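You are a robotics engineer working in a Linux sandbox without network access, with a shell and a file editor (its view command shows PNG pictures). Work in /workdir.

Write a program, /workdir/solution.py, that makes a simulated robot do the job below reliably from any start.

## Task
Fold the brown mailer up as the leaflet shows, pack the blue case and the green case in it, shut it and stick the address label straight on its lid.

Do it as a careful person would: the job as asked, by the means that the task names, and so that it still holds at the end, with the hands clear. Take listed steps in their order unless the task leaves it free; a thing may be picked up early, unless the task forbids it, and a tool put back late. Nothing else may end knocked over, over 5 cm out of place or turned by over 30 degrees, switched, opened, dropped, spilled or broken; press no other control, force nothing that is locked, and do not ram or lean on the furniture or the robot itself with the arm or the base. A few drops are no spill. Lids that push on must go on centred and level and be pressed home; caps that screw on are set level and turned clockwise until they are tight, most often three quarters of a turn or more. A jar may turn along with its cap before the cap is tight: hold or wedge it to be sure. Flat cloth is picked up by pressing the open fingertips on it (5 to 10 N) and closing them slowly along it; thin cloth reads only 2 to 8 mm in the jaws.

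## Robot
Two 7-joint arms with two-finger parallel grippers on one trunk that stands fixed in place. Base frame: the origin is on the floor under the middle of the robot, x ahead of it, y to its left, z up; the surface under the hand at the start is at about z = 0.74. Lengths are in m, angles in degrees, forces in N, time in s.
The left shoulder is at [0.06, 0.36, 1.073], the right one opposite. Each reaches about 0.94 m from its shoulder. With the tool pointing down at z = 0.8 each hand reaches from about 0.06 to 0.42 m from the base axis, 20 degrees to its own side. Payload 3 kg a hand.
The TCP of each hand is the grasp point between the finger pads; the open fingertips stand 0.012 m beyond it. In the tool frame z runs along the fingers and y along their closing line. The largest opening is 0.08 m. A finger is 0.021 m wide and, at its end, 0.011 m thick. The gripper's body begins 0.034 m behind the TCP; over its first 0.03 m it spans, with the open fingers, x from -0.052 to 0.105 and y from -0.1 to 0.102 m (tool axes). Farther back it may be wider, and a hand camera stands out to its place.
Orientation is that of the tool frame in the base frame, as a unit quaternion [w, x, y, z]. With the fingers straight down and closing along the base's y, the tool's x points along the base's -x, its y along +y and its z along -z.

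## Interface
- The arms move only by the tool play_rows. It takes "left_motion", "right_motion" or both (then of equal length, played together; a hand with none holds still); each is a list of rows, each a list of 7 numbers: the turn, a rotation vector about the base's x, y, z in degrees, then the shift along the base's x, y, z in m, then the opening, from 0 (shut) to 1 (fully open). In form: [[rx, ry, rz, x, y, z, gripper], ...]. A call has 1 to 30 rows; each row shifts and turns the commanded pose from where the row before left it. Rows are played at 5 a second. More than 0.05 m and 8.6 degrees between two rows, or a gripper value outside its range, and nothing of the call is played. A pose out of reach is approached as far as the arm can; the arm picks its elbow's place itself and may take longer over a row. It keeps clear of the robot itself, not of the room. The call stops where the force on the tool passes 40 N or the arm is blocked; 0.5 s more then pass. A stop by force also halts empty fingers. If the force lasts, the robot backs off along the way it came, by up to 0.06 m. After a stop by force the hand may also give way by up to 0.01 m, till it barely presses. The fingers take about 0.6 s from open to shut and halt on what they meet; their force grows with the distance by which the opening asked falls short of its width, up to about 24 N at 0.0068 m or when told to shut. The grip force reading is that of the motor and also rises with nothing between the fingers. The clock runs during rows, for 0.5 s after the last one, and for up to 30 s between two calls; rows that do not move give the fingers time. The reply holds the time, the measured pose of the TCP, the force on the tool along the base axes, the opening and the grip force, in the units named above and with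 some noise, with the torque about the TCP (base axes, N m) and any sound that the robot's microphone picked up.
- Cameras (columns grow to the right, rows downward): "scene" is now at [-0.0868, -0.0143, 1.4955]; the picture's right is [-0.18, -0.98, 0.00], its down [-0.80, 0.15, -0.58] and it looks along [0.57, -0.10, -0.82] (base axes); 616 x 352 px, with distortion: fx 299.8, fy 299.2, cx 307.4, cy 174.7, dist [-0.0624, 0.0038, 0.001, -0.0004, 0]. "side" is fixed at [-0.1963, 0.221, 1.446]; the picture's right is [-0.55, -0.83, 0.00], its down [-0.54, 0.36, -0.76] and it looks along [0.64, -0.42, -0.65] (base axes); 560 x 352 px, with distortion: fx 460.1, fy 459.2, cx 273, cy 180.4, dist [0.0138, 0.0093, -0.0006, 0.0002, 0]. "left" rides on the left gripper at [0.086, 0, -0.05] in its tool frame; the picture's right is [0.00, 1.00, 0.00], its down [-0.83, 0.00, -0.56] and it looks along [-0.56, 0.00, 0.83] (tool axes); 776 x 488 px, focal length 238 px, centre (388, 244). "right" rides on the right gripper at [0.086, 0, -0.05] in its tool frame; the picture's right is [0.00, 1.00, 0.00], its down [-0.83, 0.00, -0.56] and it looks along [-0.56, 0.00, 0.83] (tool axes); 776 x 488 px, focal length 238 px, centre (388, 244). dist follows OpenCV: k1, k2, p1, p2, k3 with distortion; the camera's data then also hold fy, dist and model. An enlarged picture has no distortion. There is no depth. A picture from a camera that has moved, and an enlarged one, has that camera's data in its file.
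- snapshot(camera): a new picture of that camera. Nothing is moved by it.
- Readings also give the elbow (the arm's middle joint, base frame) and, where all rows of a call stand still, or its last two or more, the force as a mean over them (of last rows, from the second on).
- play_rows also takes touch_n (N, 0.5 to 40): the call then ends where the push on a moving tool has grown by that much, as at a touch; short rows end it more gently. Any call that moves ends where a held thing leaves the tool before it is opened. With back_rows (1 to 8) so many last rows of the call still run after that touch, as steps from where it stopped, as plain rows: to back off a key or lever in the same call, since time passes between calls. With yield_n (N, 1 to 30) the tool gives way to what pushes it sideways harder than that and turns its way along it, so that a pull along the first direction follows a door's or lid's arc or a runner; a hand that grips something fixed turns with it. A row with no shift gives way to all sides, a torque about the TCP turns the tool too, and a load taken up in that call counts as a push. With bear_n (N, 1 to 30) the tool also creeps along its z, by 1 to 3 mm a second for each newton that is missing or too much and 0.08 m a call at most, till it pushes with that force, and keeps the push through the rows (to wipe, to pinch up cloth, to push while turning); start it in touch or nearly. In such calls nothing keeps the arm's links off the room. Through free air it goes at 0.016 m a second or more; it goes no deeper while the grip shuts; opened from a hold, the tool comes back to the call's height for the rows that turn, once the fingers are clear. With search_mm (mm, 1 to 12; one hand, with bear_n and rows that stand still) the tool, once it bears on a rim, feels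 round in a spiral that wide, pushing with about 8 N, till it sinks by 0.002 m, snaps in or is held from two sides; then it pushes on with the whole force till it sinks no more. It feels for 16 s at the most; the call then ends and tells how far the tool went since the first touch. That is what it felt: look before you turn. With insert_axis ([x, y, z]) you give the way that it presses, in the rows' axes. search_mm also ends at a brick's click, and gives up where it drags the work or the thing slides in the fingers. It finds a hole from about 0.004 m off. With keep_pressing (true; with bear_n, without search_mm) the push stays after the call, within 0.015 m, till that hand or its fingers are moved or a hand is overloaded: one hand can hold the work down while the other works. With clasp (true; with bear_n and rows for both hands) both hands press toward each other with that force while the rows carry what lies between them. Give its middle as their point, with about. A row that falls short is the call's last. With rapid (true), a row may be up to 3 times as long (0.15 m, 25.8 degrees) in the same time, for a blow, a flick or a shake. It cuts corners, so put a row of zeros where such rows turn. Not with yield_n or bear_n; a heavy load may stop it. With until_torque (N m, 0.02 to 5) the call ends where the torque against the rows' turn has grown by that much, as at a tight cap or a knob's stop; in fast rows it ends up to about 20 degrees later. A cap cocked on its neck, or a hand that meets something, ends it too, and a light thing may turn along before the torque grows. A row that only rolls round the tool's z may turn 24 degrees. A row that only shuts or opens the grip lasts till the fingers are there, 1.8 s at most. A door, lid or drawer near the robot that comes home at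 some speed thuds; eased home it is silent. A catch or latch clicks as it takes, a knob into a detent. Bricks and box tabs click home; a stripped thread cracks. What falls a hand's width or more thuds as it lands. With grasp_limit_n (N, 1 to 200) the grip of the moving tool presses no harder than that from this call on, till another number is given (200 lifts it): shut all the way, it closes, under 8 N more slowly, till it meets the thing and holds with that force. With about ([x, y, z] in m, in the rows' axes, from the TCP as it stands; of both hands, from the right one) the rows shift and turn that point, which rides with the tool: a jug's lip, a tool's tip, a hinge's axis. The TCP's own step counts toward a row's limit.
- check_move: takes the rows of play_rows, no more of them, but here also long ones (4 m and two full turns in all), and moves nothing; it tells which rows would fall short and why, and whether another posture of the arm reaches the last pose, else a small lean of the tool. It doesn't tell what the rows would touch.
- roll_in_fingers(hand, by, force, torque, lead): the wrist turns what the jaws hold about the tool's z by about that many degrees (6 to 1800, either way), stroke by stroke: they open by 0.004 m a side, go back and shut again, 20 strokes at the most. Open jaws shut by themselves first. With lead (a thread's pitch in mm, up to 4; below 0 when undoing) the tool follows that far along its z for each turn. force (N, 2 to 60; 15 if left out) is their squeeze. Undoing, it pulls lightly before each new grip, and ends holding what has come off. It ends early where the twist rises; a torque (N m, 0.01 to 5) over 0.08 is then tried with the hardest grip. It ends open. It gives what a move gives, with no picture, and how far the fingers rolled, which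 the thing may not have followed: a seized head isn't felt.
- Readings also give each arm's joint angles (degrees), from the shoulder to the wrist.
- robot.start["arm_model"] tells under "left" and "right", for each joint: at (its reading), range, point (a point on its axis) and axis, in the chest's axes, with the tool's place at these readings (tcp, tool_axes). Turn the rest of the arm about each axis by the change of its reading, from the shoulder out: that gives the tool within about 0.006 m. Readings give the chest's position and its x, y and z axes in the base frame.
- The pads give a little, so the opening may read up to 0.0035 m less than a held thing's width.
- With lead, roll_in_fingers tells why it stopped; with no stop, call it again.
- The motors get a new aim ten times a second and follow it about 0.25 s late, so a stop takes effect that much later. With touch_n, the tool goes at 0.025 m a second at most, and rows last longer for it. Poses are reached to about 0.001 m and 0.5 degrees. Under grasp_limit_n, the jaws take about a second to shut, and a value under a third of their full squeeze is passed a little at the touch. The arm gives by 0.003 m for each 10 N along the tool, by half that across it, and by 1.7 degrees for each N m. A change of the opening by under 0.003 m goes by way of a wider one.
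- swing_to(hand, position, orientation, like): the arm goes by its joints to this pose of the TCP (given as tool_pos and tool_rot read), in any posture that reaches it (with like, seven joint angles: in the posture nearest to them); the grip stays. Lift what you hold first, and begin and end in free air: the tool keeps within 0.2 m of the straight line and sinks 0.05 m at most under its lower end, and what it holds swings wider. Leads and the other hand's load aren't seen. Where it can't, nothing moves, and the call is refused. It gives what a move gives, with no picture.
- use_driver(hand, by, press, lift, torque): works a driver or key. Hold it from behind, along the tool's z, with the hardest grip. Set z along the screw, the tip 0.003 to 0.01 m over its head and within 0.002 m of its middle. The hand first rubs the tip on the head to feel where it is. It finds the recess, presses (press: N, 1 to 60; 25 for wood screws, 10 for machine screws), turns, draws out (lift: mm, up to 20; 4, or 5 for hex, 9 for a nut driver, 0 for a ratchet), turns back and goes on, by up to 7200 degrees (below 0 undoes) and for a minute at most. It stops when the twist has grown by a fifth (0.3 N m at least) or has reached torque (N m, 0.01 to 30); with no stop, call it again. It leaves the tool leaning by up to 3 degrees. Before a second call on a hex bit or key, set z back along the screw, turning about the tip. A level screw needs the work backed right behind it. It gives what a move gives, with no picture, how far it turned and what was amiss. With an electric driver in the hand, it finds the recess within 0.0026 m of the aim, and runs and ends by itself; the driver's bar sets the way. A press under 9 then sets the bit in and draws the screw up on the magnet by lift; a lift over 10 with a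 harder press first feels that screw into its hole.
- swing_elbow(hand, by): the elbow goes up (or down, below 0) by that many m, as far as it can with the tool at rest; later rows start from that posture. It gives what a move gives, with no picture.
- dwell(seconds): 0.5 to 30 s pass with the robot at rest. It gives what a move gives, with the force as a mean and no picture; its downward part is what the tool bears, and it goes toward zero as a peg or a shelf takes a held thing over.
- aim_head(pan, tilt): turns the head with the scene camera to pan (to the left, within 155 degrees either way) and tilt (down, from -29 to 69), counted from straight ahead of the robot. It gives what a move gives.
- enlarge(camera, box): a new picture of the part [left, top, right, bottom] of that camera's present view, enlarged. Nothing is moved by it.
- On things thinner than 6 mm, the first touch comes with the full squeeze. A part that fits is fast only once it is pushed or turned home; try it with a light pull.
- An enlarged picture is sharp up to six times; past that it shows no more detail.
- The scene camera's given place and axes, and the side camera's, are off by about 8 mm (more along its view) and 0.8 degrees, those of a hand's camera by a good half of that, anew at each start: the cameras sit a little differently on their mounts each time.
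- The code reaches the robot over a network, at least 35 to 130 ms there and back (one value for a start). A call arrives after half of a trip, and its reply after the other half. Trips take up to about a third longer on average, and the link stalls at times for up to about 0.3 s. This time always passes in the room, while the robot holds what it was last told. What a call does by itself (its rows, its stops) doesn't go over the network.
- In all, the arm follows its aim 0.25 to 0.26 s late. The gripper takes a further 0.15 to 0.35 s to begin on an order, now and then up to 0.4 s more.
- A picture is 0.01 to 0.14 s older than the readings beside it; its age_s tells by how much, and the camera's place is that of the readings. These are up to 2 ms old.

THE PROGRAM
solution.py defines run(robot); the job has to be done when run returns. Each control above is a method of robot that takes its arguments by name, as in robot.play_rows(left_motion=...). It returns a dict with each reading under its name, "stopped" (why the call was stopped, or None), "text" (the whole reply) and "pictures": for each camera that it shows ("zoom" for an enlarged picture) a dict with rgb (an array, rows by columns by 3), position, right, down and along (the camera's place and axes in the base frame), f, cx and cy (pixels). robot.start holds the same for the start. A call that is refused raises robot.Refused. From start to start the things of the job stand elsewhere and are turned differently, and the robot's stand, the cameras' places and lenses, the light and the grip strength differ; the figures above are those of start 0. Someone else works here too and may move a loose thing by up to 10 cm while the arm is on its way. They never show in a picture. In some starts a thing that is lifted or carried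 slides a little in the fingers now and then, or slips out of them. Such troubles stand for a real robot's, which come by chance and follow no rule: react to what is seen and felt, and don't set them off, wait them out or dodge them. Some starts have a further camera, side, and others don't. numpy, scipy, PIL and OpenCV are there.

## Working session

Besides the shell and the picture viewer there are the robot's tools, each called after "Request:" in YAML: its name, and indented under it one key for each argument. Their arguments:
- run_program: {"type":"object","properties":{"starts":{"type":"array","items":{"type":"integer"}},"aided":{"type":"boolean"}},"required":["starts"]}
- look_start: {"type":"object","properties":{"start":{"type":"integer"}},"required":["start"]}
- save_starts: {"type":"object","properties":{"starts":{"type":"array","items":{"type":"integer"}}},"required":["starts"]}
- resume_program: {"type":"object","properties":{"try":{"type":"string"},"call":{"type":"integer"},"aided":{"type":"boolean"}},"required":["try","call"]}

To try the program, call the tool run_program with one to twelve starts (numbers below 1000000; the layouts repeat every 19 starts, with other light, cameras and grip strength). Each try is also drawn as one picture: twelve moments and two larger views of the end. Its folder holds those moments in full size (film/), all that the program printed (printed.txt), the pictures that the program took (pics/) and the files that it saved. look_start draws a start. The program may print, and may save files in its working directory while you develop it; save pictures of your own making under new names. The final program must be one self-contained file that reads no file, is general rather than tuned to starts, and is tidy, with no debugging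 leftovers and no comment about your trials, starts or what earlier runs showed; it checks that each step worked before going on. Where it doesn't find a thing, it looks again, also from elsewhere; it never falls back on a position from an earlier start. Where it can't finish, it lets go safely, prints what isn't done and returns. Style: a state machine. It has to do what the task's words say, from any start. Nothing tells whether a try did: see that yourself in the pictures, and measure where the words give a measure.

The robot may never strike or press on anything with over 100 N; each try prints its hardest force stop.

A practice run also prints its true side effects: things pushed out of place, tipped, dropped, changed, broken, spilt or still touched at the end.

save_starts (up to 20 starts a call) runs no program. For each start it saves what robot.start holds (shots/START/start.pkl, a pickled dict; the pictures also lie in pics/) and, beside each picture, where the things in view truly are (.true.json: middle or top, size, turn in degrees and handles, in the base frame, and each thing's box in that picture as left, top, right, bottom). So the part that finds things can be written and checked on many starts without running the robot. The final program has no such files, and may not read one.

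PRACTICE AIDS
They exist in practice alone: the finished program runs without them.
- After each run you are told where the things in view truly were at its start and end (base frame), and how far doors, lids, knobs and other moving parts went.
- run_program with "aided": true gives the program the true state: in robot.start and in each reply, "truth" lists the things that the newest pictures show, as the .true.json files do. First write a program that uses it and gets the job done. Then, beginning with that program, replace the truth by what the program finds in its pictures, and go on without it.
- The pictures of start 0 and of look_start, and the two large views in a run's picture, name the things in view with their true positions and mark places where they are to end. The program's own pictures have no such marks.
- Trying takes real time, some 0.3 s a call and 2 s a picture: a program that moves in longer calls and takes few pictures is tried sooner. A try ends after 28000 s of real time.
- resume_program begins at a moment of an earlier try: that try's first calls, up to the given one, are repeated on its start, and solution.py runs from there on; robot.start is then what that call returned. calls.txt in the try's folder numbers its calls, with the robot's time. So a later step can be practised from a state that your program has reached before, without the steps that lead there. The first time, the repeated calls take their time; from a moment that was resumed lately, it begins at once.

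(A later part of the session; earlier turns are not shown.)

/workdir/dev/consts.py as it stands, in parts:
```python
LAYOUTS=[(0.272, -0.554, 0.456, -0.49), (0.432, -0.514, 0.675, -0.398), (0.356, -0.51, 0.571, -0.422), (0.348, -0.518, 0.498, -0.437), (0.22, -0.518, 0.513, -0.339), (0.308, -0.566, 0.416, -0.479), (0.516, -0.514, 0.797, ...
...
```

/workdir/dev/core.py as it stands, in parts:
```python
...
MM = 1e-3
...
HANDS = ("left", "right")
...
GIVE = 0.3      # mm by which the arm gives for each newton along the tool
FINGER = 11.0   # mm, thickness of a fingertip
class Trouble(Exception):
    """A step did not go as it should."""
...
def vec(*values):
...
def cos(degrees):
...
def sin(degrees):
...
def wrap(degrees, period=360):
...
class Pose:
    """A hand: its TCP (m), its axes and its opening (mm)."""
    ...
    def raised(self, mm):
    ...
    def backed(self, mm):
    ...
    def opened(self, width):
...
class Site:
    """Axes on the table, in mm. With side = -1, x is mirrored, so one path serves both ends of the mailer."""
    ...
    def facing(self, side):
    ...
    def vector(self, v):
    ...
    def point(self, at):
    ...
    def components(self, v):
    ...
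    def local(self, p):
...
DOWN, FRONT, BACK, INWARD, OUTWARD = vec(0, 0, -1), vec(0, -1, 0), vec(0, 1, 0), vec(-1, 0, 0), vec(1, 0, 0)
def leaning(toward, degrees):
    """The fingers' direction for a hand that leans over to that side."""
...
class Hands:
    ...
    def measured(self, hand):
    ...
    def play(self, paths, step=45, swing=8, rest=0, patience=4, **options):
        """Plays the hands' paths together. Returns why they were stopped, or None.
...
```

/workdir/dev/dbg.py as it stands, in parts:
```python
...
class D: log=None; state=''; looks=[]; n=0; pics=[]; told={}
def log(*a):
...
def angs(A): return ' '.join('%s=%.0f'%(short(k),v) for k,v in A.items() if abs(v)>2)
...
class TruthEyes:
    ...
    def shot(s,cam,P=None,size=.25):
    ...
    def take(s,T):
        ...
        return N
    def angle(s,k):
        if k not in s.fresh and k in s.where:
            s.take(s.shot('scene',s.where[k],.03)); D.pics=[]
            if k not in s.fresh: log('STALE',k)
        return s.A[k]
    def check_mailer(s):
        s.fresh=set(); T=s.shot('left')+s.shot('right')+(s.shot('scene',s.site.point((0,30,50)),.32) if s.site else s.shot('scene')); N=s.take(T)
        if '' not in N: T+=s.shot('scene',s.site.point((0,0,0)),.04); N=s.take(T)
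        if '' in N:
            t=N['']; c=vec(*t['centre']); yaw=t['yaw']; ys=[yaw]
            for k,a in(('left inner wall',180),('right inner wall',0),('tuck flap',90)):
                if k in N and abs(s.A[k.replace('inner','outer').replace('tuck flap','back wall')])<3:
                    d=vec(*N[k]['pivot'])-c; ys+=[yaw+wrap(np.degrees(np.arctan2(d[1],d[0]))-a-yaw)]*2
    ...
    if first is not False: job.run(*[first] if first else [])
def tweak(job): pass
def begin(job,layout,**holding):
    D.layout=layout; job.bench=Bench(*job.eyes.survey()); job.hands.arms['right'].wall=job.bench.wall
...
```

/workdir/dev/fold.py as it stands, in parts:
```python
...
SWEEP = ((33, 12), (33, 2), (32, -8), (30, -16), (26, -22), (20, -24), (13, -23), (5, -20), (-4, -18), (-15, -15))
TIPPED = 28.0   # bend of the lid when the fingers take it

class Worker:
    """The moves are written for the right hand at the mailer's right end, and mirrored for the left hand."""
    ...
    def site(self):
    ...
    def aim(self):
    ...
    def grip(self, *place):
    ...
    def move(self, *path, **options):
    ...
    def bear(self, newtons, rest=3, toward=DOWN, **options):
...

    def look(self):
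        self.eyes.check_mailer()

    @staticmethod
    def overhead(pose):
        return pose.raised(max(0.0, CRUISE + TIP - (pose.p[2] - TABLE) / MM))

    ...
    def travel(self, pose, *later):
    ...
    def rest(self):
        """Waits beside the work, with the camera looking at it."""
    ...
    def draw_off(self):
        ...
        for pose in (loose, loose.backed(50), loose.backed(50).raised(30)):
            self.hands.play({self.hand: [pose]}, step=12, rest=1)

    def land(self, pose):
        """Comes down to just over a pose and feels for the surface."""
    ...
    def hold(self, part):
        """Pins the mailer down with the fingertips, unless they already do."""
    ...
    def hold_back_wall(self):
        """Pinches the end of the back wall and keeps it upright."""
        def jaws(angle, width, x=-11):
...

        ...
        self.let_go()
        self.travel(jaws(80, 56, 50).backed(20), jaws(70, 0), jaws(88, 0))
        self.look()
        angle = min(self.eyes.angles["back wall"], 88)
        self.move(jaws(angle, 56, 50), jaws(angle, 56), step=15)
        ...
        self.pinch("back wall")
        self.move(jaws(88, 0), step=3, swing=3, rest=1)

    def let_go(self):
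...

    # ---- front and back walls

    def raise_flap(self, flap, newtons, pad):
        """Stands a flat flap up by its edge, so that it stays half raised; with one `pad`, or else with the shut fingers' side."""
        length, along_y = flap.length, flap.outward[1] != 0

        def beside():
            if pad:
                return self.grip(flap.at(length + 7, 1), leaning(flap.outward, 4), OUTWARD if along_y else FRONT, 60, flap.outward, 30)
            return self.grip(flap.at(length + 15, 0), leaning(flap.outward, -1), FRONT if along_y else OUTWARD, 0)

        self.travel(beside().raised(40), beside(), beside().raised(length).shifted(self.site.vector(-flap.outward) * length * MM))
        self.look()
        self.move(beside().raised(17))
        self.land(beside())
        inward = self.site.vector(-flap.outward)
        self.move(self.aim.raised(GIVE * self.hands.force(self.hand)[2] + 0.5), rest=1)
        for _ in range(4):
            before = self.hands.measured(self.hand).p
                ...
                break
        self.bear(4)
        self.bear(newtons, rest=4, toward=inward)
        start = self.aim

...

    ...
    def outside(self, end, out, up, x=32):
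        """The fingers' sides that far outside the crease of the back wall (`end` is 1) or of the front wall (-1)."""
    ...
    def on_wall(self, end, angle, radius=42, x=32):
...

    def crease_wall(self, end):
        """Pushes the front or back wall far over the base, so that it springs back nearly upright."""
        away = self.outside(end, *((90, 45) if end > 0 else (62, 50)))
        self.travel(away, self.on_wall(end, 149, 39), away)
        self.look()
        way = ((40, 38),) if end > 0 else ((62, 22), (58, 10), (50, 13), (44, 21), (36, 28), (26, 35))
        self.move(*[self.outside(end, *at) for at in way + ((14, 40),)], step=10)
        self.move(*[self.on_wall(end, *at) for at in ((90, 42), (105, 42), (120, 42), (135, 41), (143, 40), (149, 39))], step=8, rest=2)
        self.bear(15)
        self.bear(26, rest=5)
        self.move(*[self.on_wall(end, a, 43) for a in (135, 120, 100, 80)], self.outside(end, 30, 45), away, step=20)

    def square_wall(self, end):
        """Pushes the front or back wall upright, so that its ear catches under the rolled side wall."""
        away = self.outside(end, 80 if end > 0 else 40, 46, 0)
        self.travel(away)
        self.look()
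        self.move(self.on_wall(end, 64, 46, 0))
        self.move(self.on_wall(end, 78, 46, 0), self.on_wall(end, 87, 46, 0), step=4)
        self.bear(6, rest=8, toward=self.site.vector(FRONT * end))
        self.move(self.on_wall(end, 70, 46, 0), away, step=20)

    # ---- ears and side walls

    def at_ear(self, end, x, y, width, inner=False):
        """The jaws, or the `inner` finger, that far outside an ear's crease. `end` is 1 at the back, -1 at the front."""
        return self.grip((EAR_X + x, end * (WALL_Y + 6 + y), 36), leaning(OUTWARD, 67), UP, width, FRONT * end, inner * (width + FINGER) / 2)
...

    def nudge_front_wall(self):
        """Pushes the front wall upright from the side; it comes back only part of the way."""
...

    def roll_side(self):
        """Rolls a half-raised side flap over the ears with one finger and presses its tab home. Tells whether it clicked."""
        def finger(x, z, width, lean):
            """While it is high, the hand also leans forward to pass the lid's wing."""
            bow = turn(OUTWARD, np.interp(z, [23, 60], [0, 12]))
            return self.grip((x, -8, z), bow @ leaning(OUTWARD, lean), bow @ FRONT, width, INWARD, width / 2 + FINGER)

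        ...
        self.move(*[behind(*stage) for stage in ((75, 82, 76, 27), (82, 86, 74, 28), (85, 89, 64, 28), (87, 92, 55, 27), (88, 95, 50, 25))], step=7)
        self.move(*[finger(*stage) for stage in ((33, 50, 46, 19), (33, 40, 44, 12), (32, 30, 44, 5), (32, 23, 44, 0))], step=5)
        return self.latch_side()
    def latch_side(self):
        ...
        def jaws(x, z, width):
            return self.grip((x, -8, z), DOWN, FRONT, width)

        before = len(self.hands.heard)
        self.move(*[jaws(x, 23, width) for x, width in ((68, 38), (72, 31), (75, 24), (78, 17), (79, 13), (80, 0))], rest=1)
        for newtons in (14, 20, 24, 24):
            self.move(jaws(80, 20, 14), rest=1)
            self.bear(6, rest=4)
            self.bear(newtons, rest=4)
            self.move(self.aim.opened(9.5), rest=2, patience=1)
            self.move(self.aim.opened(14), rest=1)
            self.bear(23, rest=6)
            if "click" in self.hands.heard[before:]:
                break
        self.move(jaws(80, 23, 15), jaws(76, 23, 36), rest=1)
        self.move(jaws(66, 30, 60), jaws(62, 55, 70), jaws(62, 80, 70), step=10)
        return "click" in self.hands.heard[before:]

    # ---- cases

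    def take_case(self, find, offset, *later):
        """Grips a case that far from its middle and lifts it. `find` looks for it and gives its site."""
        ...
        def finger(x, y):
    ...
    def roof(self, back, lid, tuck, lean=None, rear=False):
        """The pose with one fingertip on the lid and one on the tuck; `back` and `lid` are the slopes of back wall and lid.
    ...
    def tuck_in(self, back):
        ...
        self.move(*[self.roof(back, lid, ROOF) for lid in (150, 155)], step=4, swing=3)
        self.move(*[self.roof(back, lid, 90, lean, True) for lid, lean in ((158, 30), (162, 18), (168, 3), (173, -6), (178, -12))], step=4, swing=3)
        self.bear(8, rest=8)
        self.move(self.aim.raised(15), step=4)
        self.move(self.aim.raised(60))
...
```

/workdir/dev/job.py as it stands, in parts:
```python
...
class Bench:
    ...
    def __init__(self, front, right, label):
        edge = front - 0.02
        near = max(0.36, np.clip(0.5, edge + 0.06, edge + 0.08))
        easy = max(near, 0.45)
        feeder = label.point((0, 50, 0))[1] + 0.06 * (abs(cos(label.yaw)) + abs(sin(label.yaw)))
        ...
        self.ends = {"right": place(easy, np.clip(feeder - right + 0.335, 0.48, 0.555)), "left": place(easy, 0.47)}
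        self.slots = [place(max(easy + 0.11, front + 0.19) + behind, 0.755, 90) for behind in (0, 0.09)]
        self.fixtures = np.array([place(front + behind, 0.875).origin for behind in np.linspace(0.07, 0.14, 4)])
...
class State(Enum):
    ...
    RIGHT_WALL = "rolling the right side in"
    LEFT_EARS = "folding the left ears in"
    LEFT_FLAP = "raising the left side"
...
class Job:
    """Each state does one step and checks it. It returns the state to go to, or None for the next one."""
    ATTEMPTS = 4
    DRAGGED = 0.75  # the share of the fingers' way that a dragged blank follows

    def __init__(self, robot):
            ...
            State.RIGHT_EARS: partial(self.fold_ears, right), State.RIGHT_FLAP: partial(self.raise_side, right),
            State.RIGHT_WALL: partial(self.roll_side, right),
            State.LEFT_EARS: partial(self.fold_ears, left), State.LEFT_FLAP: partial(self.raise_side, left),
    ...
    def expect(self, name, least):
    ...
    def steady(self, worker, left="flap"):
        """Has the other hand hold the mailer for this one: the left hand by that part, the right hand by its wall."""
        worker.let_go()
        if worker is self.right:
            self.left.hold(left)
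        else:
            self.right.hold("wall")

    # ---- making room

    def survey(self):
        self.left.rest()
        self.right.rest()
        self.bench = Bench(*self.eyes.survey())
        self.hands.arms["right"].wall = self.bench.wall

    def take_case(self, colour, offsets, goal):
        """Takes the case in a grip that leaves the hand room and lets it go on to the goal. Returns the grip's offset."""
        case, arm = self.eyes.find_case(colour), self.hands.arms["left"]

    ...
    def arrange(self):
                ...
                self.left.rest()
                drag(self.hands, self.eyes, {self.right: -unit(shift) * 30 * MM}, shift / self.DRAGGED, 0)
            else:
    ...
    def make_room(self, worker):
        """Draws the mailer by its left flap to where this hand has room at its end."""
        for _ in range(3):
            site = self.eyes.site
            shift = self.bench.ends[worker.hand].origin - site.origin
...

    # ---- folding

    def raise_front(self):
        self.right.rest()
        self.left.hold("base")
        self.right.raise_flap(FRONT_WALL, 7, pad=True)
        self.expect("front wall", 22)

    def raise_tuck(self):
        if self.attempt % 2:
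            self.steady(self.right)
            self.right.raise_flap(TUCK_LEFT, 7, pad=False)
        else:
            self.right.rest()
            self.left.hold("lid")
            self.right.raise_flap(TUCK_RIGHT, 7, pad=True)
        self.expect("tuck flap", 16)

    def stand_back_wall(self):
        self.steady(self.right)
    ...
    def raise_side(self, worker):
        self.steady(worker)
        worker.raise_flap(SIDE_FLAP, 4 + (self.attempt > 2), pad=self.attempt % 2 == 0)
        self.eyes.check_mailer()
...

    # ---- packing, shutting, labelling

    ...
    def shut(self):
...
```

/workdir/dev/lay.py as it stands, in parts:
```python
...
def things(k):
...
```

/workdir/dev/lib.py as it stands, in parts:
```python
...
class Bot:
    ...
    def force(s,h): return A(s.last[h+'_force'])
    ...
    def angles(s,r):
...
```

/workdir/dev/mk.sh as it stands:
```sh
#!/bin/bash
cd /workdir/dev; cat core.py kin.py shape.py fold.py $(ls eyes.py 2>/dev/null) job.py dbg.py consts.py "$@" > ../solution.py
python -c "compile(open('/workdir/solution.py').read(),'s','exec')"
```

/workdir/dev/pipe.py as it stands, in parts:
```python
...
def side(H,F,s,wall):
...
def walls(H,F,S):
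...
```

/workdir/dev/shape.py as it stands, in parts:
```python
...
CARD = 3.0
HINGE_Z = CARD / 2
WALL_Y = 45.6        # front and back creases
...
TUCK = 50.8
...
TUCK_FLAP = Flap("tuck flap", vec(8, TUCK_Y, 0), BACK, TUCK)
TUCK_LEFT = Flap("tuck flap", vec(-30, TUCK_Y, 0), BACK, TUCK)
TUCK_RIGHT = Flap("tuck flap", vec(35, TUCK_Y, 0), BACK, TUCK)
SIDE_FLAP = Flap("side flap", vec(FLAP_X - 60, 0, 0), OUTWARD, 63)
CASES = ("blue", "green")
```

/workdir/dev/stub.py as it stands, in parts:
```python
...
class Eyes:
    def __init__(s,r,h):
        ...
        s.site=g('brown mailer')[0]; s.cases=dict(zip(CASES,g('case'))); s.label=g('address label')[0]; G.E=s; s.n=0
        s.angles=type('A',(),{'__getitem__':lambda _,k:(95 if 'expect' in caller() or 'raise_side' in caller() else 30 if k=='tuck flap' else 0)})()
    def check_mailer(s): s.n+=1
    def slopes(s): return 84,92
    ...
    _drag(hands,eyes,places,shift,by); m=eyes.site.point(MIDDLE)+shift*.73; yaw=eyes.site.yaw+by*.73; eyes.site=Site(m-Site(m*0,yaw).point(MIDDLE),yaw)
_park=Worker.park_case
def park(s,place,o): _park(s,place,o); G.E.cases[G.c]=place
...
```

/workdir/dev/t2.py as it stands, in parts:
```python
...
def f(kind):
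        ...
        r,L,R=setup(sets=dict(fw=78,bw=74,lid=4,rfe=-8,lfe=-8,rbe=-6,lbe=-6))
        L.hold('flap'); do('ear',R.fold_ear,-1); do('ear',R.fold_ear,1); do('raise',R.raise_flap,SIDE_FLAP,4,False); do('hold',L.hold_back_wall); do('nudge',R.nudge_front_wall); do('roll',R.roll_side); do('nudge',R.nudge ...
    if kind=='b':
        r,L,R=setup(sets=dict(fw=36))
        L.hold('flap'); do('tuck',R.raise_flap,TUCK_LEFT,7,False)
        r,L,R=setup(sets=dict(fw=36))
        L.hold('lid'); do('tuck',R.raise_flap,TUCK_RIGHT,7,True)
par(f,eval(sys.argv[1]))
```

```bash
cd /workdir/dev
python - <<'E'
s=open('fold.py').read()
def between(a,b): return s[s.index(a):s.index(b)]
s=s.replace('angle = min(self.eyes.angles["back wall"], 88)','angle = np.clip(self.eyes.angles["back wall"], 82, 88)').replace("jaws(80, 56, 50).backed(20), jaws(70, 0), jaws(88, 0))","jaws(85, 56, 50).backed(20), jaws(85, 0))")
s=s.replace("self.move(jaws(88, 0), step=3, swing=3, rest=1)","self.move(jaws(89, 0), step=3, swing=3, rest=1)")
s=s.replace('''            self.hands.play({self.hand: [pose]}, step=12, rest=1)''','''            self.hands.play({self.hand: [pose]}, step=12, rest=1, grasp_limit_n=200)''')
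s=s.replace(between('    def raise_flap(','        self.travel(beside().raised(40)'),'''    def raise_flap(self, flap, newtons, pad):
        """Stands a flat flap up by its edge, so that it stays half raised; with one `pad`, or else with the shut fingers' side."""
        length, along_y = flap.length, flap.outward[1] != 0

        def beside():
            if pad:
                return self.grip(flap.at(length + 7, 1), leaning(flap.outward, 4), OUTWARD if along_y else FRONT, 60, flap.outward, 30)
            return self.grip(flap.at(length + 15, 0), leaning(flap.outward, -1), -flap.outward, 0)

''')
s=s.replace('''        self.land(beside())
        inward = self.site.vector(-flap.outward)
        self.move(self.aim.raised(GIVE * self.hands.force(self.hand)[2] + 0.5), rest=1)
''','''        self.land(beside())
        inward, support = self.site.vector(-flap.outward), self.hands.force(self.hand)[2]
        self.move(self.aim.raised(GIVE * support + 0.5) if support > 2 else beside().raised(-2), rest=1)
''')
s=s.replace('''        self.bear(4)
        self.bear(newtons, rest=4, toward=inward)
''','''        if support > 2:
            self.bear(4)
        self.bear(newtons, rest=4, toward=inward)
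''')
s=s.replace(between('    def crease_wall(','    # ---- ears and side walls'),'''    def crease_wall(self, end):
        """Pushes the front or back wall far over the base, so that it springs back nearly upright."""
        away = self.outside(end, *((90, 45) if end > 0 else (62, 50)))
        self.travel(away, self.on_wall(end, 149, 52), away)
        self.look()
        way = ((40, 38),) if end > 0 else ((62, 22), (58, 10), (50, 13), (44, 21), (36, 28), (26, 35))
        self.move(*[self.outside(end, *at) for at in way + ((14, 42),)], step=10)
        self.move(*[self.on_wall(end, *at) for at in ((90, 47), (105, 50), (120, 52), (135, 53), (143, 53), (149, 53))], step=8, rest=2)
        self.bear(15)
        self.bear(30, rest=8)
        self.move(*[self.on_wall(end, a, 52) for a in (140, 120, 100, 80)], self.outside(end, 30, 50), away, step=20)

    def square_front_wall(self):
        """Pushes the front wall upright with one pad, till its ear is caught under the other end's rolled wall."""
        def pad(out):
            return self.grip((-25, -WALL_Y - HINGE_Z - out, 46), leaning(FRONT, 15), OUTWARD, 0, BACK, FINGER)

        self.travel(pad(32).raised(30), pad(0))
        self.look()
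        self.move(pad(32), pad(46 * cos(self.eyes.angles["front wall"]) + 2), step=10)
        for newtons in (5, 10, 16):
            self.bear(newtons, rest=10, toward=self.site.vector(BACK))
            self.peek(f"square {newtons}")
        self.move(pad(32), pad(32).raised(30), step=15)

''')
s=s.replace(between('    def nudge_front_wall(','    def roll_side('),'')
s=s.replace(between('        before = len(self.hands.heard)','    # ---- cases'),'''        before = len(self.hands.heard)
        self.move(*[jaws(x, 23, width) for x, width in ((68, 38), (72, 31), (75, 24), (78, 17), (79, 13))])
        for squeeze, palm in ((3, 16), (6, 27), (3, 27)):
            self.move(jaws(80, 23, 0), rest=1)
            self.peek("shut")
            self.move(self.aim, rest=4, grasp_limit_n=squeeze)
            self.move(jaws(80, 18, 0), step=2)
            self.bear(10, rest=6)
            self.bear(palm, rest=5)
            self.move(self.aim.opened(15), rest=2, grasp_limit_n=200)
            self.move(jaws(80, 23, 15))
            if "click" in self.hands.heard[before:]:
                break
        self.move(jaws(76, 23, 36), rest=1)
        self.move(jaws(66, 30, 60), jaws(62, 55, 70), jaws(62, 80, 70), step=10)
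        return "click" in self.hands.heard[before:]

''')
s=s.replace('''    # ---- front and back walls
''','''    def draw(self, goal):
        """Presses both fingertips on the flat side flap and draws the mailer to that site."""
        def tips(site, z=CARD):
            return site.facing(self.side).grip((168, 0, z), DOWN, OUTWARD, 54)

        self.travel(tips(self.site, 90), tips(self.site), tips(goal))
        self.look()
        self.move(tips(self.site, 20), step=25)
        self.land(tips(self.site))
        self.bear(9)
        start, end = tips(self.site), tips(goal)
        self.hands.play({self.hand: [Pose(self.aim.p + (end.p - start.p) / DRAGGED, end.R, end.width)]}, step=3, swing=1, bear_n=9)
        self.move(self.aim.raised(90))
        self.look()

    # ---- front and back walls
''')
s=s.replace('''TIPPED = 28.0 ''','''DRAGGED = 0.8   # the share of the fingers' way that a dragged blank follows
TIPPED = 28.0 ''')
s=s.replace('''    def look(self):
        self.eyes.check_mailer()
''','''    def look(self):
        self.eyes.check_mailer()

    def peek(self, tag):
        pass
''')
s=s.replace('''        self.move(*[finger(*stage) for stage in ((33, 50, 46, 19)''','''        self.peek("over")
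        self.move(*[finger(*stage) for stage in ((33, 50, 46, 19)''')
s=s.replace('''        self.move(*[self.roof(back, lid, 90, lean, True) for lid, lean in ((158, 30), (162, 18), (168, 3), (173, -6), (178, -12))], step=4, swing=3)
        self.bear(8, rest=8)
''','''        self.peek("down")
        self.move(*[self.roof(back, lid, 90, lean, True) for lid, lean in ((158, 30), (162, 18))], step=4, swing=3)
        self.peek("freed")
        self.move(*[self.roof(back, lid, 90, lean, True) for lid, lean in ((168, 3), (173, -6), (178, -12))], step=4, swing=3)
        self.peek("home")
        self.bear(8, rest=8)
        self.peek("pressed")
''')
open('fold.py','w').write(s)

s=open('shape.py').read()
s=s.replace('''TUCK_LEFT = Flap("tuck flap", vec(-30, TUCK_Y, 0), BACK, TUCK)
TUCK_RIGHT = Flap("tuck flap", vec(35, TUCK_Y, 0), BACK, TUCK)
''','''TUCK_EDGE = Flap("tuck flap", vec(32, TUCK_Y, 0), BACK, TUCK)
''')
open('shape.py','w').write(s)

s=open('job.py').read()
s=s.replace("max(easy + 0.11, front + 0.19) + behind, 0.755, 90) for behind in (0, 0.09)","easy + behind, 0.755, 90) for behind in (0.155, 0.235)")
s=s.replace("    DRAGGED = 0.75  # the share of the fingers' way that a dragged blank follows\n","").replace("self.DRAGGED","DRAGGED")
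s=s.replace(between('        for _ in range(3):\n            site = self.eyes.site','    # ---- folding'),'''        goal = self.bench.ends[worker.hand]
        for _ in range(3):
            shift = goal.origin - self.eyes.site.origin
            if abs(shift[0]) < 20 * MM and -20 * MM < shift[1] * worker.side < 8 * MM and abs(wrap(goal.yaw - self.eyes.site.yaw)) < 7:
                return
            self.left.let_go()
            self.right.rest()
            self.left.draw(goal)

''')
s=s.replace(between('    def raise_front(','    def stand_back_wall('),'''    def raise_front(self):
        """The pad has the better hold, but on the table it barely reaches down to the card."""
        overhangs = self.eyes.site.point(FRONT_WALL.at(WALL, 0))[0] < self.bench.edge
        self.right.rest()
        self.left.hold("base")
        self.right.raise_flap(FRONT_WALL, 7, pad=overhangs == (self.attempt % 2 == 1))
        self.expect("front wall", 22)

    def raise_tuck(self):
        self.steady(self.right, "base")
        self.right.raise_flap(TUCK_EDGE, *((4.5, True) if self.attempt == 3 else (7, False)))
        self.expect("tuck flap", 16)

''')
s=s.replace("        edge = front - 0.02\n","        edge = self.edge = front - 0.02\n")
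s=s.replace("worker.raise_flap(SIDE_FLAP, 4 + (self.attempt > 2), pad=self.attempt % 2 == 0)","worker.raise_flap(SIDE_FLAP, 4, pad=True)")
s=s.replace(between('        if worker is self.right:\n            self.left.hold_back_wall()','    # ---- packing'),'''        if worker is self.right:
            self.left.hold_back_wall()
        else:
            self.steady(worker)
        if not worker.roll_side():
            self.eyes.check_mailer()
            raise Trouble("the tab did not click home")

    def square(self):
        self.make_room(self.left)
        self.steady(self.left)
        if self.eyes.angles["front wall"] < 86:
            self.left.square_front_wall()
            self.expect("front wall", 80 if self.attempt < 2 else 0)

''')
s=s.replace('''    LEFT_EARS = "folding''','''    SQUARE = "setting the front wall upright"
    LEFT_EARS = "folding''').replace("State.RIGHT_WALL: partial(self.roll_side, right),","State.RIGHT_WALL: partial(self.roll_side, right), State.SQUARE: self.square,")
open('job.py','w').write(s)
E
grep -n '"lid"' fold.py job.py; python - <<'E'
import sys; sys.path.insert(0,'/workdir/dev')
from lay import things
exec(open('/workdir/dev/consts.py').read())
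for k in range(19):
    T=things(k); print(k,LAYOUTS[k][:2],[(t['c'][:2],t['yaw']) for t in T if t['name']=='leaflet'][:1],end=' | ')
E
```

```text
fold.py:95:             "lid": ((58, 147, CARD + 4.4), leaning(OUTWARD, 30), OUTWARD, 56),
job.py:285:        self.expect("lid", 80)
0 (0.272, -0.554) [] | 1 (0.432, -0.514) [] | 2 (0.356, -0.51) [] | 3 (0.348, -0.518) [] | 4 (0.22, -0.518) [([0.777, -0.147], -93.0)] | 5 (0.308, -0.566) [] | 6 (0.516, -0.514) [] | 7 (0.376, -0.57) [] | 8 (0.412, -0.586) [] | 9 (0.264, -0.606) [] | 10 (0.42, -0.514) [] | 11 (0.452, -0.51) [] | 12 (0.412, -0.498) [([0.928, 0.002], -78.0)] | 13 (0.48, -0.566) [] | 14 (0.264, -0.574) [([0.781, -0.055], -76.0)] | 15 (0.336, -0.602) [] | 16 (0.428, -0.522) [] | 17 (0.44, -0.522) [] | 18 (0.404, -0.534) [] | 
```

```bash
cd /workdir/dev; python - <<'E'
s=open('fold.py').read()
s=s.replace('''             "lid": ((58, 147, CARD + 4.4), leaning(OUTWARD, 30), OUTWARD, 56),\n''','')
s=s.replace("Pushes the front wall upright with one pad, till","Pushes the front wall upright with the shut fingers, till")
open('fold.py','w').write(s)
s=open('dbg.py').read()
old=s[s.index("    def angle(s,k):"):s.index("    def check_mailer(s):")]
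new='''    def angle(s,k):
        if k not in s.fresh and k in s.where:
            keep=D.pics; P=s.where[k]
            if k in('front wall','back wall'): a=s.A[k]; e=1 if k[0]=='b' else -1; P=s.site.point((0,e*(45.6+30*cos(a)),30*sin(a)))
            s.take(s.shot('scene',P,.03))
            for h in HANDS:
                T=s.hands.measured(h); d=T.R.T@(P-T.p)-[.086,0,-.05]; z=d@[-.56,0,.83]; u=388+238*d[1]/z; v=244+238*(d@[-.83,0,-.56])/z; w=238*.03/z
                if k not in s.fresh and z>0 and 10<u<766 and 10<v<478: s.take(s.robot.enlarge(camera=h,box=[int(max(0,u-w)),int(max(0,v-w)),int(min(776,u+w)),int(min(488,v+w))]).get('truth') or [])
            D.pics=keep[:0]
            if k not in s.fresh: log('STALE',k)
        return s.A[k]
'''
s=s.replace(old,new)
s=s.replace("def tweak(job): pass\n","def tweak(job): pass\n")
open('dbg.py','w').write(s)
open('e42.py','w').write('''def wpeek(w,tag):
    E=w.eyes; E.fresh=set(); h=w.hand
    K=['front wall']+(['lid','tuck flap','back wall'] if D.state=='SHUT' else [h+' wall top'] if 'WALL' in D.state else [])
    for k in K: E.angle(k)
    log('  PEEK',tag,w.site.local(w.hands.measured(h).p),'F',w.site.components(w.hands.force(h)),angs({k:E.A[k] for k in E.fresh}))
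Worker.peek=wpeek
_exp=Job.expect
def exp(s,name,least):
    try: _exp(s,name,least)
    finally:
        if D.state.startswith(('RIGHT_E','FRONT_W','LEFT_E','SQ','SHUT')): log('  walls',s.eyes.angle('front wall'),s.eyes.angle('back wall'))
Job.expect=exp
import builtins
def print(*a): log('PRINT',*a); (a and str(a[0]).startswith(('Not','The'))) and builtins.print(str(a[0])[:60])
''')
s=open('stub.py').read()
s=s.replace("_park=Worker.park_case","""_draw=Worker.draw
def draw(s,goal): _draw(s,goal); G.E.site=Site(goal.origin+vec(*DXY,0),goal.yaw+DYAW)
Worker.draw=draw
import os; DYAW=float(os.environ.get('DYAW',0)); DXY=eval(os.environ.get('DXY','0,0'))
_park=Worker.park_case""").replace("(95 if 'expect' in caller() or 'raise_side' in caller() else 30","(95 if 'expect' in caller() or 'raise_side' in caller() else 80 if k in('front wall',) else 30")
open('stub.py','w').write(s)
s=open('t2.py').read()
s=s.replace("do('raise',R.raise_flap,SIDE_FLAP,4,False); do('hold',L.hold_back_wall); do('nudge',R.nudge_front_wall); do('roll',R.roll_side); do('nudge',R.nudge_front_wall); do('letgo',L.let_go)","do('raise',R.raise_flap,SIDE_FLAP,4,True); do('hold',L.hold_back_wall); do('roll',R.roll_side); do('letgo',L.let_go); do('draw',L.draw,Site(vec(.5,-.05,.74),-85)); do('hold',R.hold,'wall'); do('square',L.square_front_wall)")
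s=s[:s.index("    if kind=='b'")]+'''    if kind=='b':
        r,L,R=setup()
        L.hold('base'); do('front',R.raise_flap,FRONT_WALL,7,False); do('tuck',R.raise_flap,TUCK_EDGE,7,False); L.hold('flap'); do('draw',R.draw_back_wall); do('crease',R.crease_wall,1); do('crease',R.crease_wall,-1)
par(f,eval(sys.argv[1]))
'''
open('t2.py','w').write(s)
E
python t2.py "[('a',),('b',)]"
```

```text
('a',)
ear        t=25 fw=77(86) bw=72 lid=4 rfe=89(158) rbe=-6(0) lfe=-8(0) lbe=-6(0) | at -0.3 0.4 z0.1 yaw-0.1 tilt0  | Lfin-lwt:12 Rfin-rfe:4 Rpad-rfe:4 Rpad-fw:6
ear        t=37 fw=77 bw=72(83) lid=3 rfe=89 rbe=90(158) lfe=-8 lbe=-6 | at 0.1 0.8 z0.0 yaw0.0 tilt0  | Lfin-lwt:13 Rfin-rbe:3 Rpad-rbe:7 Rbod-rw:2 Rpad-bw:9
raise      t=60 fw=77 bw=72 lid=3 rfe=89 rbe=90 rwt=-0(15) riw=34(77) lfe=-8 lbe=-6 | at 0.1 1.1 z0.1 yaw0.0 tilt0  | Lfin-lwt:12 Rfin-table:3 Rpad-riw:4 Rfin-riw:6
hold       t=70 fw=77 bw=89 lid=3 rfe=89 rbe=90 riw=34 lfe=-8 | at 0.1 1.3 z0.2 yaw0.1 tilt0  | Lfin-lwt:11 Lpad-lbe:4 Lpad-bw:7
roll       t=98 fw=78 bw=89 lid=2 rfe=90 rbe=90 row=89 rwt=70 riw=109(116) lfe=-8 | at 0.1 1.5 z0.0 yaw0.1 tilt0 latch | Lpad-bw:6 Lpad-lbe:3 Rfin-riw:2 Rpad-riw:12 Rblo-rw:0 Rpad-row:13 Rbod-rwt:8
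letgo      t=101 fw=78 bw=88 lid=3 rfe=90 rbe=90 row=89 rwt=70 riw=109 lfe=-8 lbe=-4 | at 0.0 1.5 z0.1 yaw0.1 tilt0 latch | 
draw       t=116 fw=79 bw=87 lid=3 rfe=90 rbe=90 row=89 rwt=70 riw=109 lfe=-8 lbe=-4 | at -3.3 -62.0 z0.0 yaw5.0 tilt0 latch | Lfin-liw:1
hold       t=127 fw=79 bw=85 lid=3 rfe=90 rbe=90 row=89 rwt=80 riw=100(109) lfe=-8 lbe=-4 | at -3.3 -57.4 z0.1 yaw6.2 tilt0 latch | Rblo-lid:0 Rblo-tuck:0 Rbod-rw:1 Rfin-rwt:19
square     t=142 fw=88 bw=85 lid=3 rfe=90 rbe=90 row=89 rwt=91 riw=89(100) lfe=-8 lbe=-4 | at -1.1 -57.6 z0.1 yaw6.5 tilt0 latch | Rfin-rwt:19 Lfin-fw:15 Rbod-rw:7 Rfin-fw:6
('b',)
front      t=33 fw=38(83) | at 3.3 -0.8 z0.1 yaw1.5 tilt0  | Lfin-bw:18 Lpad-base:10 Rfin-table:2 Rfin-fw:11 Lbod-lfe:3
tuck       t=55 fw=38 tuck=41(85) | at 0.1 0.4 z0.1 yaw0.5 tilt0  | Lpad-base:9 Lfin-bw:16 Rfin-table:3 Rfin-tuck:9
draw       t=91 fw=38 bw=70(135) lid=6(24) tuck=-7(90) | at -1.4 0.1 z0.1 yaw-0.0 tilt0  | Lpad-base:7 Lfin-bw:15 Lfin-lwt:12 Rpad-tuck:11 Rfin-tuck:0
crease     t=105 fw=38 bw=94(165) lid=5(18) tuck=-7 rbe=-42(0) lbe=-42(0) | at -4.3 -0.3 z0.0 yaw-1.1 tilt0  | Lfin-lwt:13 Rblo-lid:1 Rfin-bw:12
crease     t=120 fw=86(152) bw=94 lid=5 tuck=-7 rfe=-5 rbe=-42 lfe=-5 lbe=-42 | at 10.8 -2.1 z0.1 yaw4.4 tilt0  | Lfin-lwt:14 Rfin-fw:21 Lfin-liw:14
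```

```bash
cd /workdir/dev; time DYAW=-6 timeout 570 python stub.py "[4,6,8,0,9,13,15,12]" 2>&1 | cut -c1-700
```

```text
4 t769 looks 60 ok  FRONT_WA l draw q4 166
6 t761 looks 60 ok  
8 t748 looks 58 ok  LABEL r lay_label bigswing 144
0 t814 looks 64 ok  TUCK_FLA r raise_flap gap 7; BACK_WAL l hold q4 166; FRONT_WA l rise q4 166; RIGHT_WA r roll_side q4 169; RIGHT_WA r roll_side REACH 0; RIGHT_WA r latch_side REACH 0; SQUARE r rise REACH 0; LABEL r take_label bigswing 152
9 t817 looks 64 ok  ARRANGE r drag q4 168; FRONT_FL r raise_flap q4 171; FRONT_FL r raise_flap REACH 0; TUCK_FLA r rise q4 171; TUCK_FLA r raise_flap gap -2; BACK_WAL l let_go gap 12; BACK_WAL r draw_back_wall q4 169; RIGHT_WA r roll_side q4 169; RIGHT_WA r roll_side REACH 0; RIGHT_WA r latch_side REACH 0; SQUARE r rise REACH 0; LABEL r lay_label bigswing 266
13 t793 looks 64 ok  
15 t832 looks 66 ok  FRONT_FL r raise_flap q4 170; TUCK_FLA r rise q4 168; TUCK_FLA r raise_flap gap 4; BACK_WAL r draw_back_wall q4 168; FRONT_WA r crease_wall q4 168; RIGHT_EA r rise q4 168; RIGHT_WA r roll_side q4 169; RIGHT_WA r roll_side REACH 0; RIGHT_WA r latch_side REACH 0; SQUARE r rise REACH 0; LABEL r lay_label bigswing 146
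12 t782 looks 62 ok  LABEL r lay_label bigswing 194
real	1m43.682s
user	3m24.189s
sys	0m0.330s
```

```bash
cd /workdir/dev; python - <<'E'
s=open('fold.py').read()
s=s.replace("np.interp(z, [23, 60], [0, 12])","np.interp(z, [23, 60], [0, 7])").replace("self.grip((x, -8, z), bow","self.grip((x, -10, z), bow").replace("self.grip((x, -8, z), DOWN, FRONT, width)","self.grip((x, -10, z), DOWN, FRONT, width)")
s=s.replace("self.move(jaws(89, 0), step=3","self.move(jaws(88, 0), step=3")
open('fold.py','w').write(s)
s=open('job.py').read()
def between(a,b): return s[s.index(a):s.index(b)]
s=s.replace("easy = max(near, 0.45)","easy = max(near, 0.47)")
s=s.replace(between('    def raise_front(','    def stand_back_wall('),'''    def lifter(self):
        """The hand that has room to raise the front wall and the tuck; the other one pins the base down."""
        lifter, holder = (self.left, self.right) if self.bench.walls.origin[0] < 0.4 else (self.right, self.left)
        if not holder.holding:
            lifter.rest()
        holder.hold("base")
        return lifter

    def raise_front(self):
        """The pad has the better hold, but on the table it barely reaches down to the card."""
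        overhangs = self.eyes.site.point(FRONT_WALL.at(WALL, 0))[0] < self.bench.edge
        self.lifter().raise_flap(FRONT_WALL, 7, pad=overhangs == (self.attempt % 2 == 1))
        self.expect("front wall", 22)

    def raise_tuck(self):
        self.lifter().raise_flap(TUCK_EDGE, *((4.5, True) if self.attempt == 3 else (7, False)))
        self.expect("tuck flap", 16)

''')
s=s.replace('''        worker.let_go()
        if worker is self.right:
            self.left.hold(left)''','''        if worker.holding:
            worker.rest()
        if worker is self.right:
            self.left.hold(left)''') if 0 else s
open('job.py','w').write(s)
E
time DYAW=-6 timeout 570 python stub.py "range(19)" 2>&1 | cut -c1-500
```

```text
0 t816 looks 64 ok  TUCK_FLA l raise_flap gap 10; BACK_WAL l hold q4 166; FRONT_WA l rise q4 166; LABEL r take_label bigswing 148
1 t801 looks 64 ok  
2 t783 looks 62 ok  TUCK_FLA r raise_flap gap 9
3 t806 looks 66 ok  TUCK_FLA r raise_flap gap 3; LABEL r lay_label bigswing 192
4 t771 looks 60 ok  FRONT_FL l raise_flap q4 170; TUCK_FLA l rise q4 167; TUCK_FLA l raise_flap gap 0; BACK_WAL r let_go gap 9; FRONT_WA l draw q4 166; LABEL r take_label bigswing 130
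5 t767 looks 60 ok  TUCK_FLA l raise_flap gap 12; LABEL r take_label q4 169; LABEL r take_label bigswing 167; LABEL r lay_label q4 168
6 t761 looks 60 ok  
7 t829 looks 66 ok  
8 t748 looks 58 ok  LABEL r lay_label bigswing 144
9 t820 looks 64 ok  ARRANGE r drag q4 168; BACK_WAL r draw_back_wall q4 169; LABEL r lay_label bigswing 284
10 t762 looks 60 ok  
11 t773 looks 62 ok  LABEL r lay_label bigswing 198
12 t781 looks 62 ok  LABEL r lay_label bigswing 194
13 t793 looks 64 ok  
14 t794 looks 62 ok  LABEL r lay_label bigswing 144
15 t835 looks 66 ok  BACK_WAL r draw_back_wall q4 168; LABEL r lay_label bigswing 141
16 t773 looks 60 ok  
17 t787 looks 62 ok  
18 t757 looks 60 ok  LABEL r lay_label bigswing 136
real	4m21.640s
user	8m12.985s
sys	0m0.676s
```

```bash
cd /workdir/dev; ls -la; wc -l core.py kin.py shape.py fold.py job.py dbg.py e42.py; cat mk.sh; df -h /workdir | tail -1
```

```text
total 212
drwxr-xr-x 4 agent agent  4096 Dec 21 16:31 .
drwxr-xr-x 7 agent agent  4096 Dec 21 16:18 ..
-rw-r--r-- 1 agent agent   729 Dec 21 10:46 c1.py
-rw-r--r-- 1 agent agent  1943 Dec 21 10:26 clear.py
-rw-r--r-- 1 agent agent  2053 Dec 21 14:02 consts.py
-rw-r--r-- 1 agent agent  9580 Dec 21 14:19 core.py
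-rw-r--r-- 1 agent agent  8807 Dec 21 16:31 dbg.py
-rw-r--r-- 1 agent agent  3258 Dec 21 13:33 e32.py
-rw-r--r-- 1 agent agent  4192 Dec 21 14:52 e40.py
-rw-r--r-- 1 agent agent  1283 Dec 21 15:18 e41.py
-rw-r--r-- 1 agent agent   722 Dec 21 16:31 e42.py
-rw-r--r-- 1 agent agent 27447 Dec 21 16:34 fold.py
-rw-r--r-- 1 agent agent   621 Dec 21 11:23 g.py
-rw-r--r-- 1 agent agent 12920 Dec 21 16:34 job.py
-rw-r--r-- 1 agent agent  6494 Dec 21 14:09 kin.py
-rw-r--r-- 1 agent agent   830 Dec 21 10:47 lay.py
-rw-r--r-- 1 agent agent  5190 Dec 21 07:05 lib.py
-rw-r--r-- 1 agent agent   354 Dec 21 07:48 m.py
-rwxr-xr-x 1 agent agent   205 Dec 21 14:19 mk.sh
-rw-r--r-- 1 agent agent 15596 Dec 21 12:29 mock.py
-rw-r--r-- 1 agent agent  1215 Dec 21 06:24 mont.py
drwxr-xr-x 2 agent agent  4096 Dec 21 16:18 old
-rw-r--r-- 1 agent agent  1138 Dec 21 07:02 ortho.py
drwxr-xr-x 2 agent agent  4096 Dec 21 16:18 p
-rw-r--r-- 1 agent agent  4447 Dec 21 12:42 pipe.py
-rwxr-xr-x 1 agent agent   110 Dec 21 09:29 pr.sh
-rw-r--r-- 1 agent agent  1214 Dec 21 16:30 shape.py
-rw-r--r-- 1 agent agent   897 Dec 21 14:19 smoke.py
-rw-r--r-- 1 agent agent  6043 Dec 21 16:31 stub.py
-rw-r--r-- 1 agent agent  2467 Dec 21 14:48 t.py
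-rw-r--r-- 1 agent agent  1650 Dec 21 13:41 t1.py
-rw-r--r-- 1 agent agent   812 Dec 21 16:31 t2.py
  240 core.py
  117 kin.py
   40 shape.py
  549 fold.py
  301 job.py
  117 dbg.py
   14 e42.py
 1378 total
#!/bin/bash
cd /workdir/dev; cat core.py kin.py shape.py fold.py $(ls eyes.py 2>/dev/null) job.py dbg.py consts.py "$@" > ../solution.py
python -c "compile(open('/workdir/solution.py').read(),'s','exec')"
/dev/vda        252G  1.6G   80G   2% /
```

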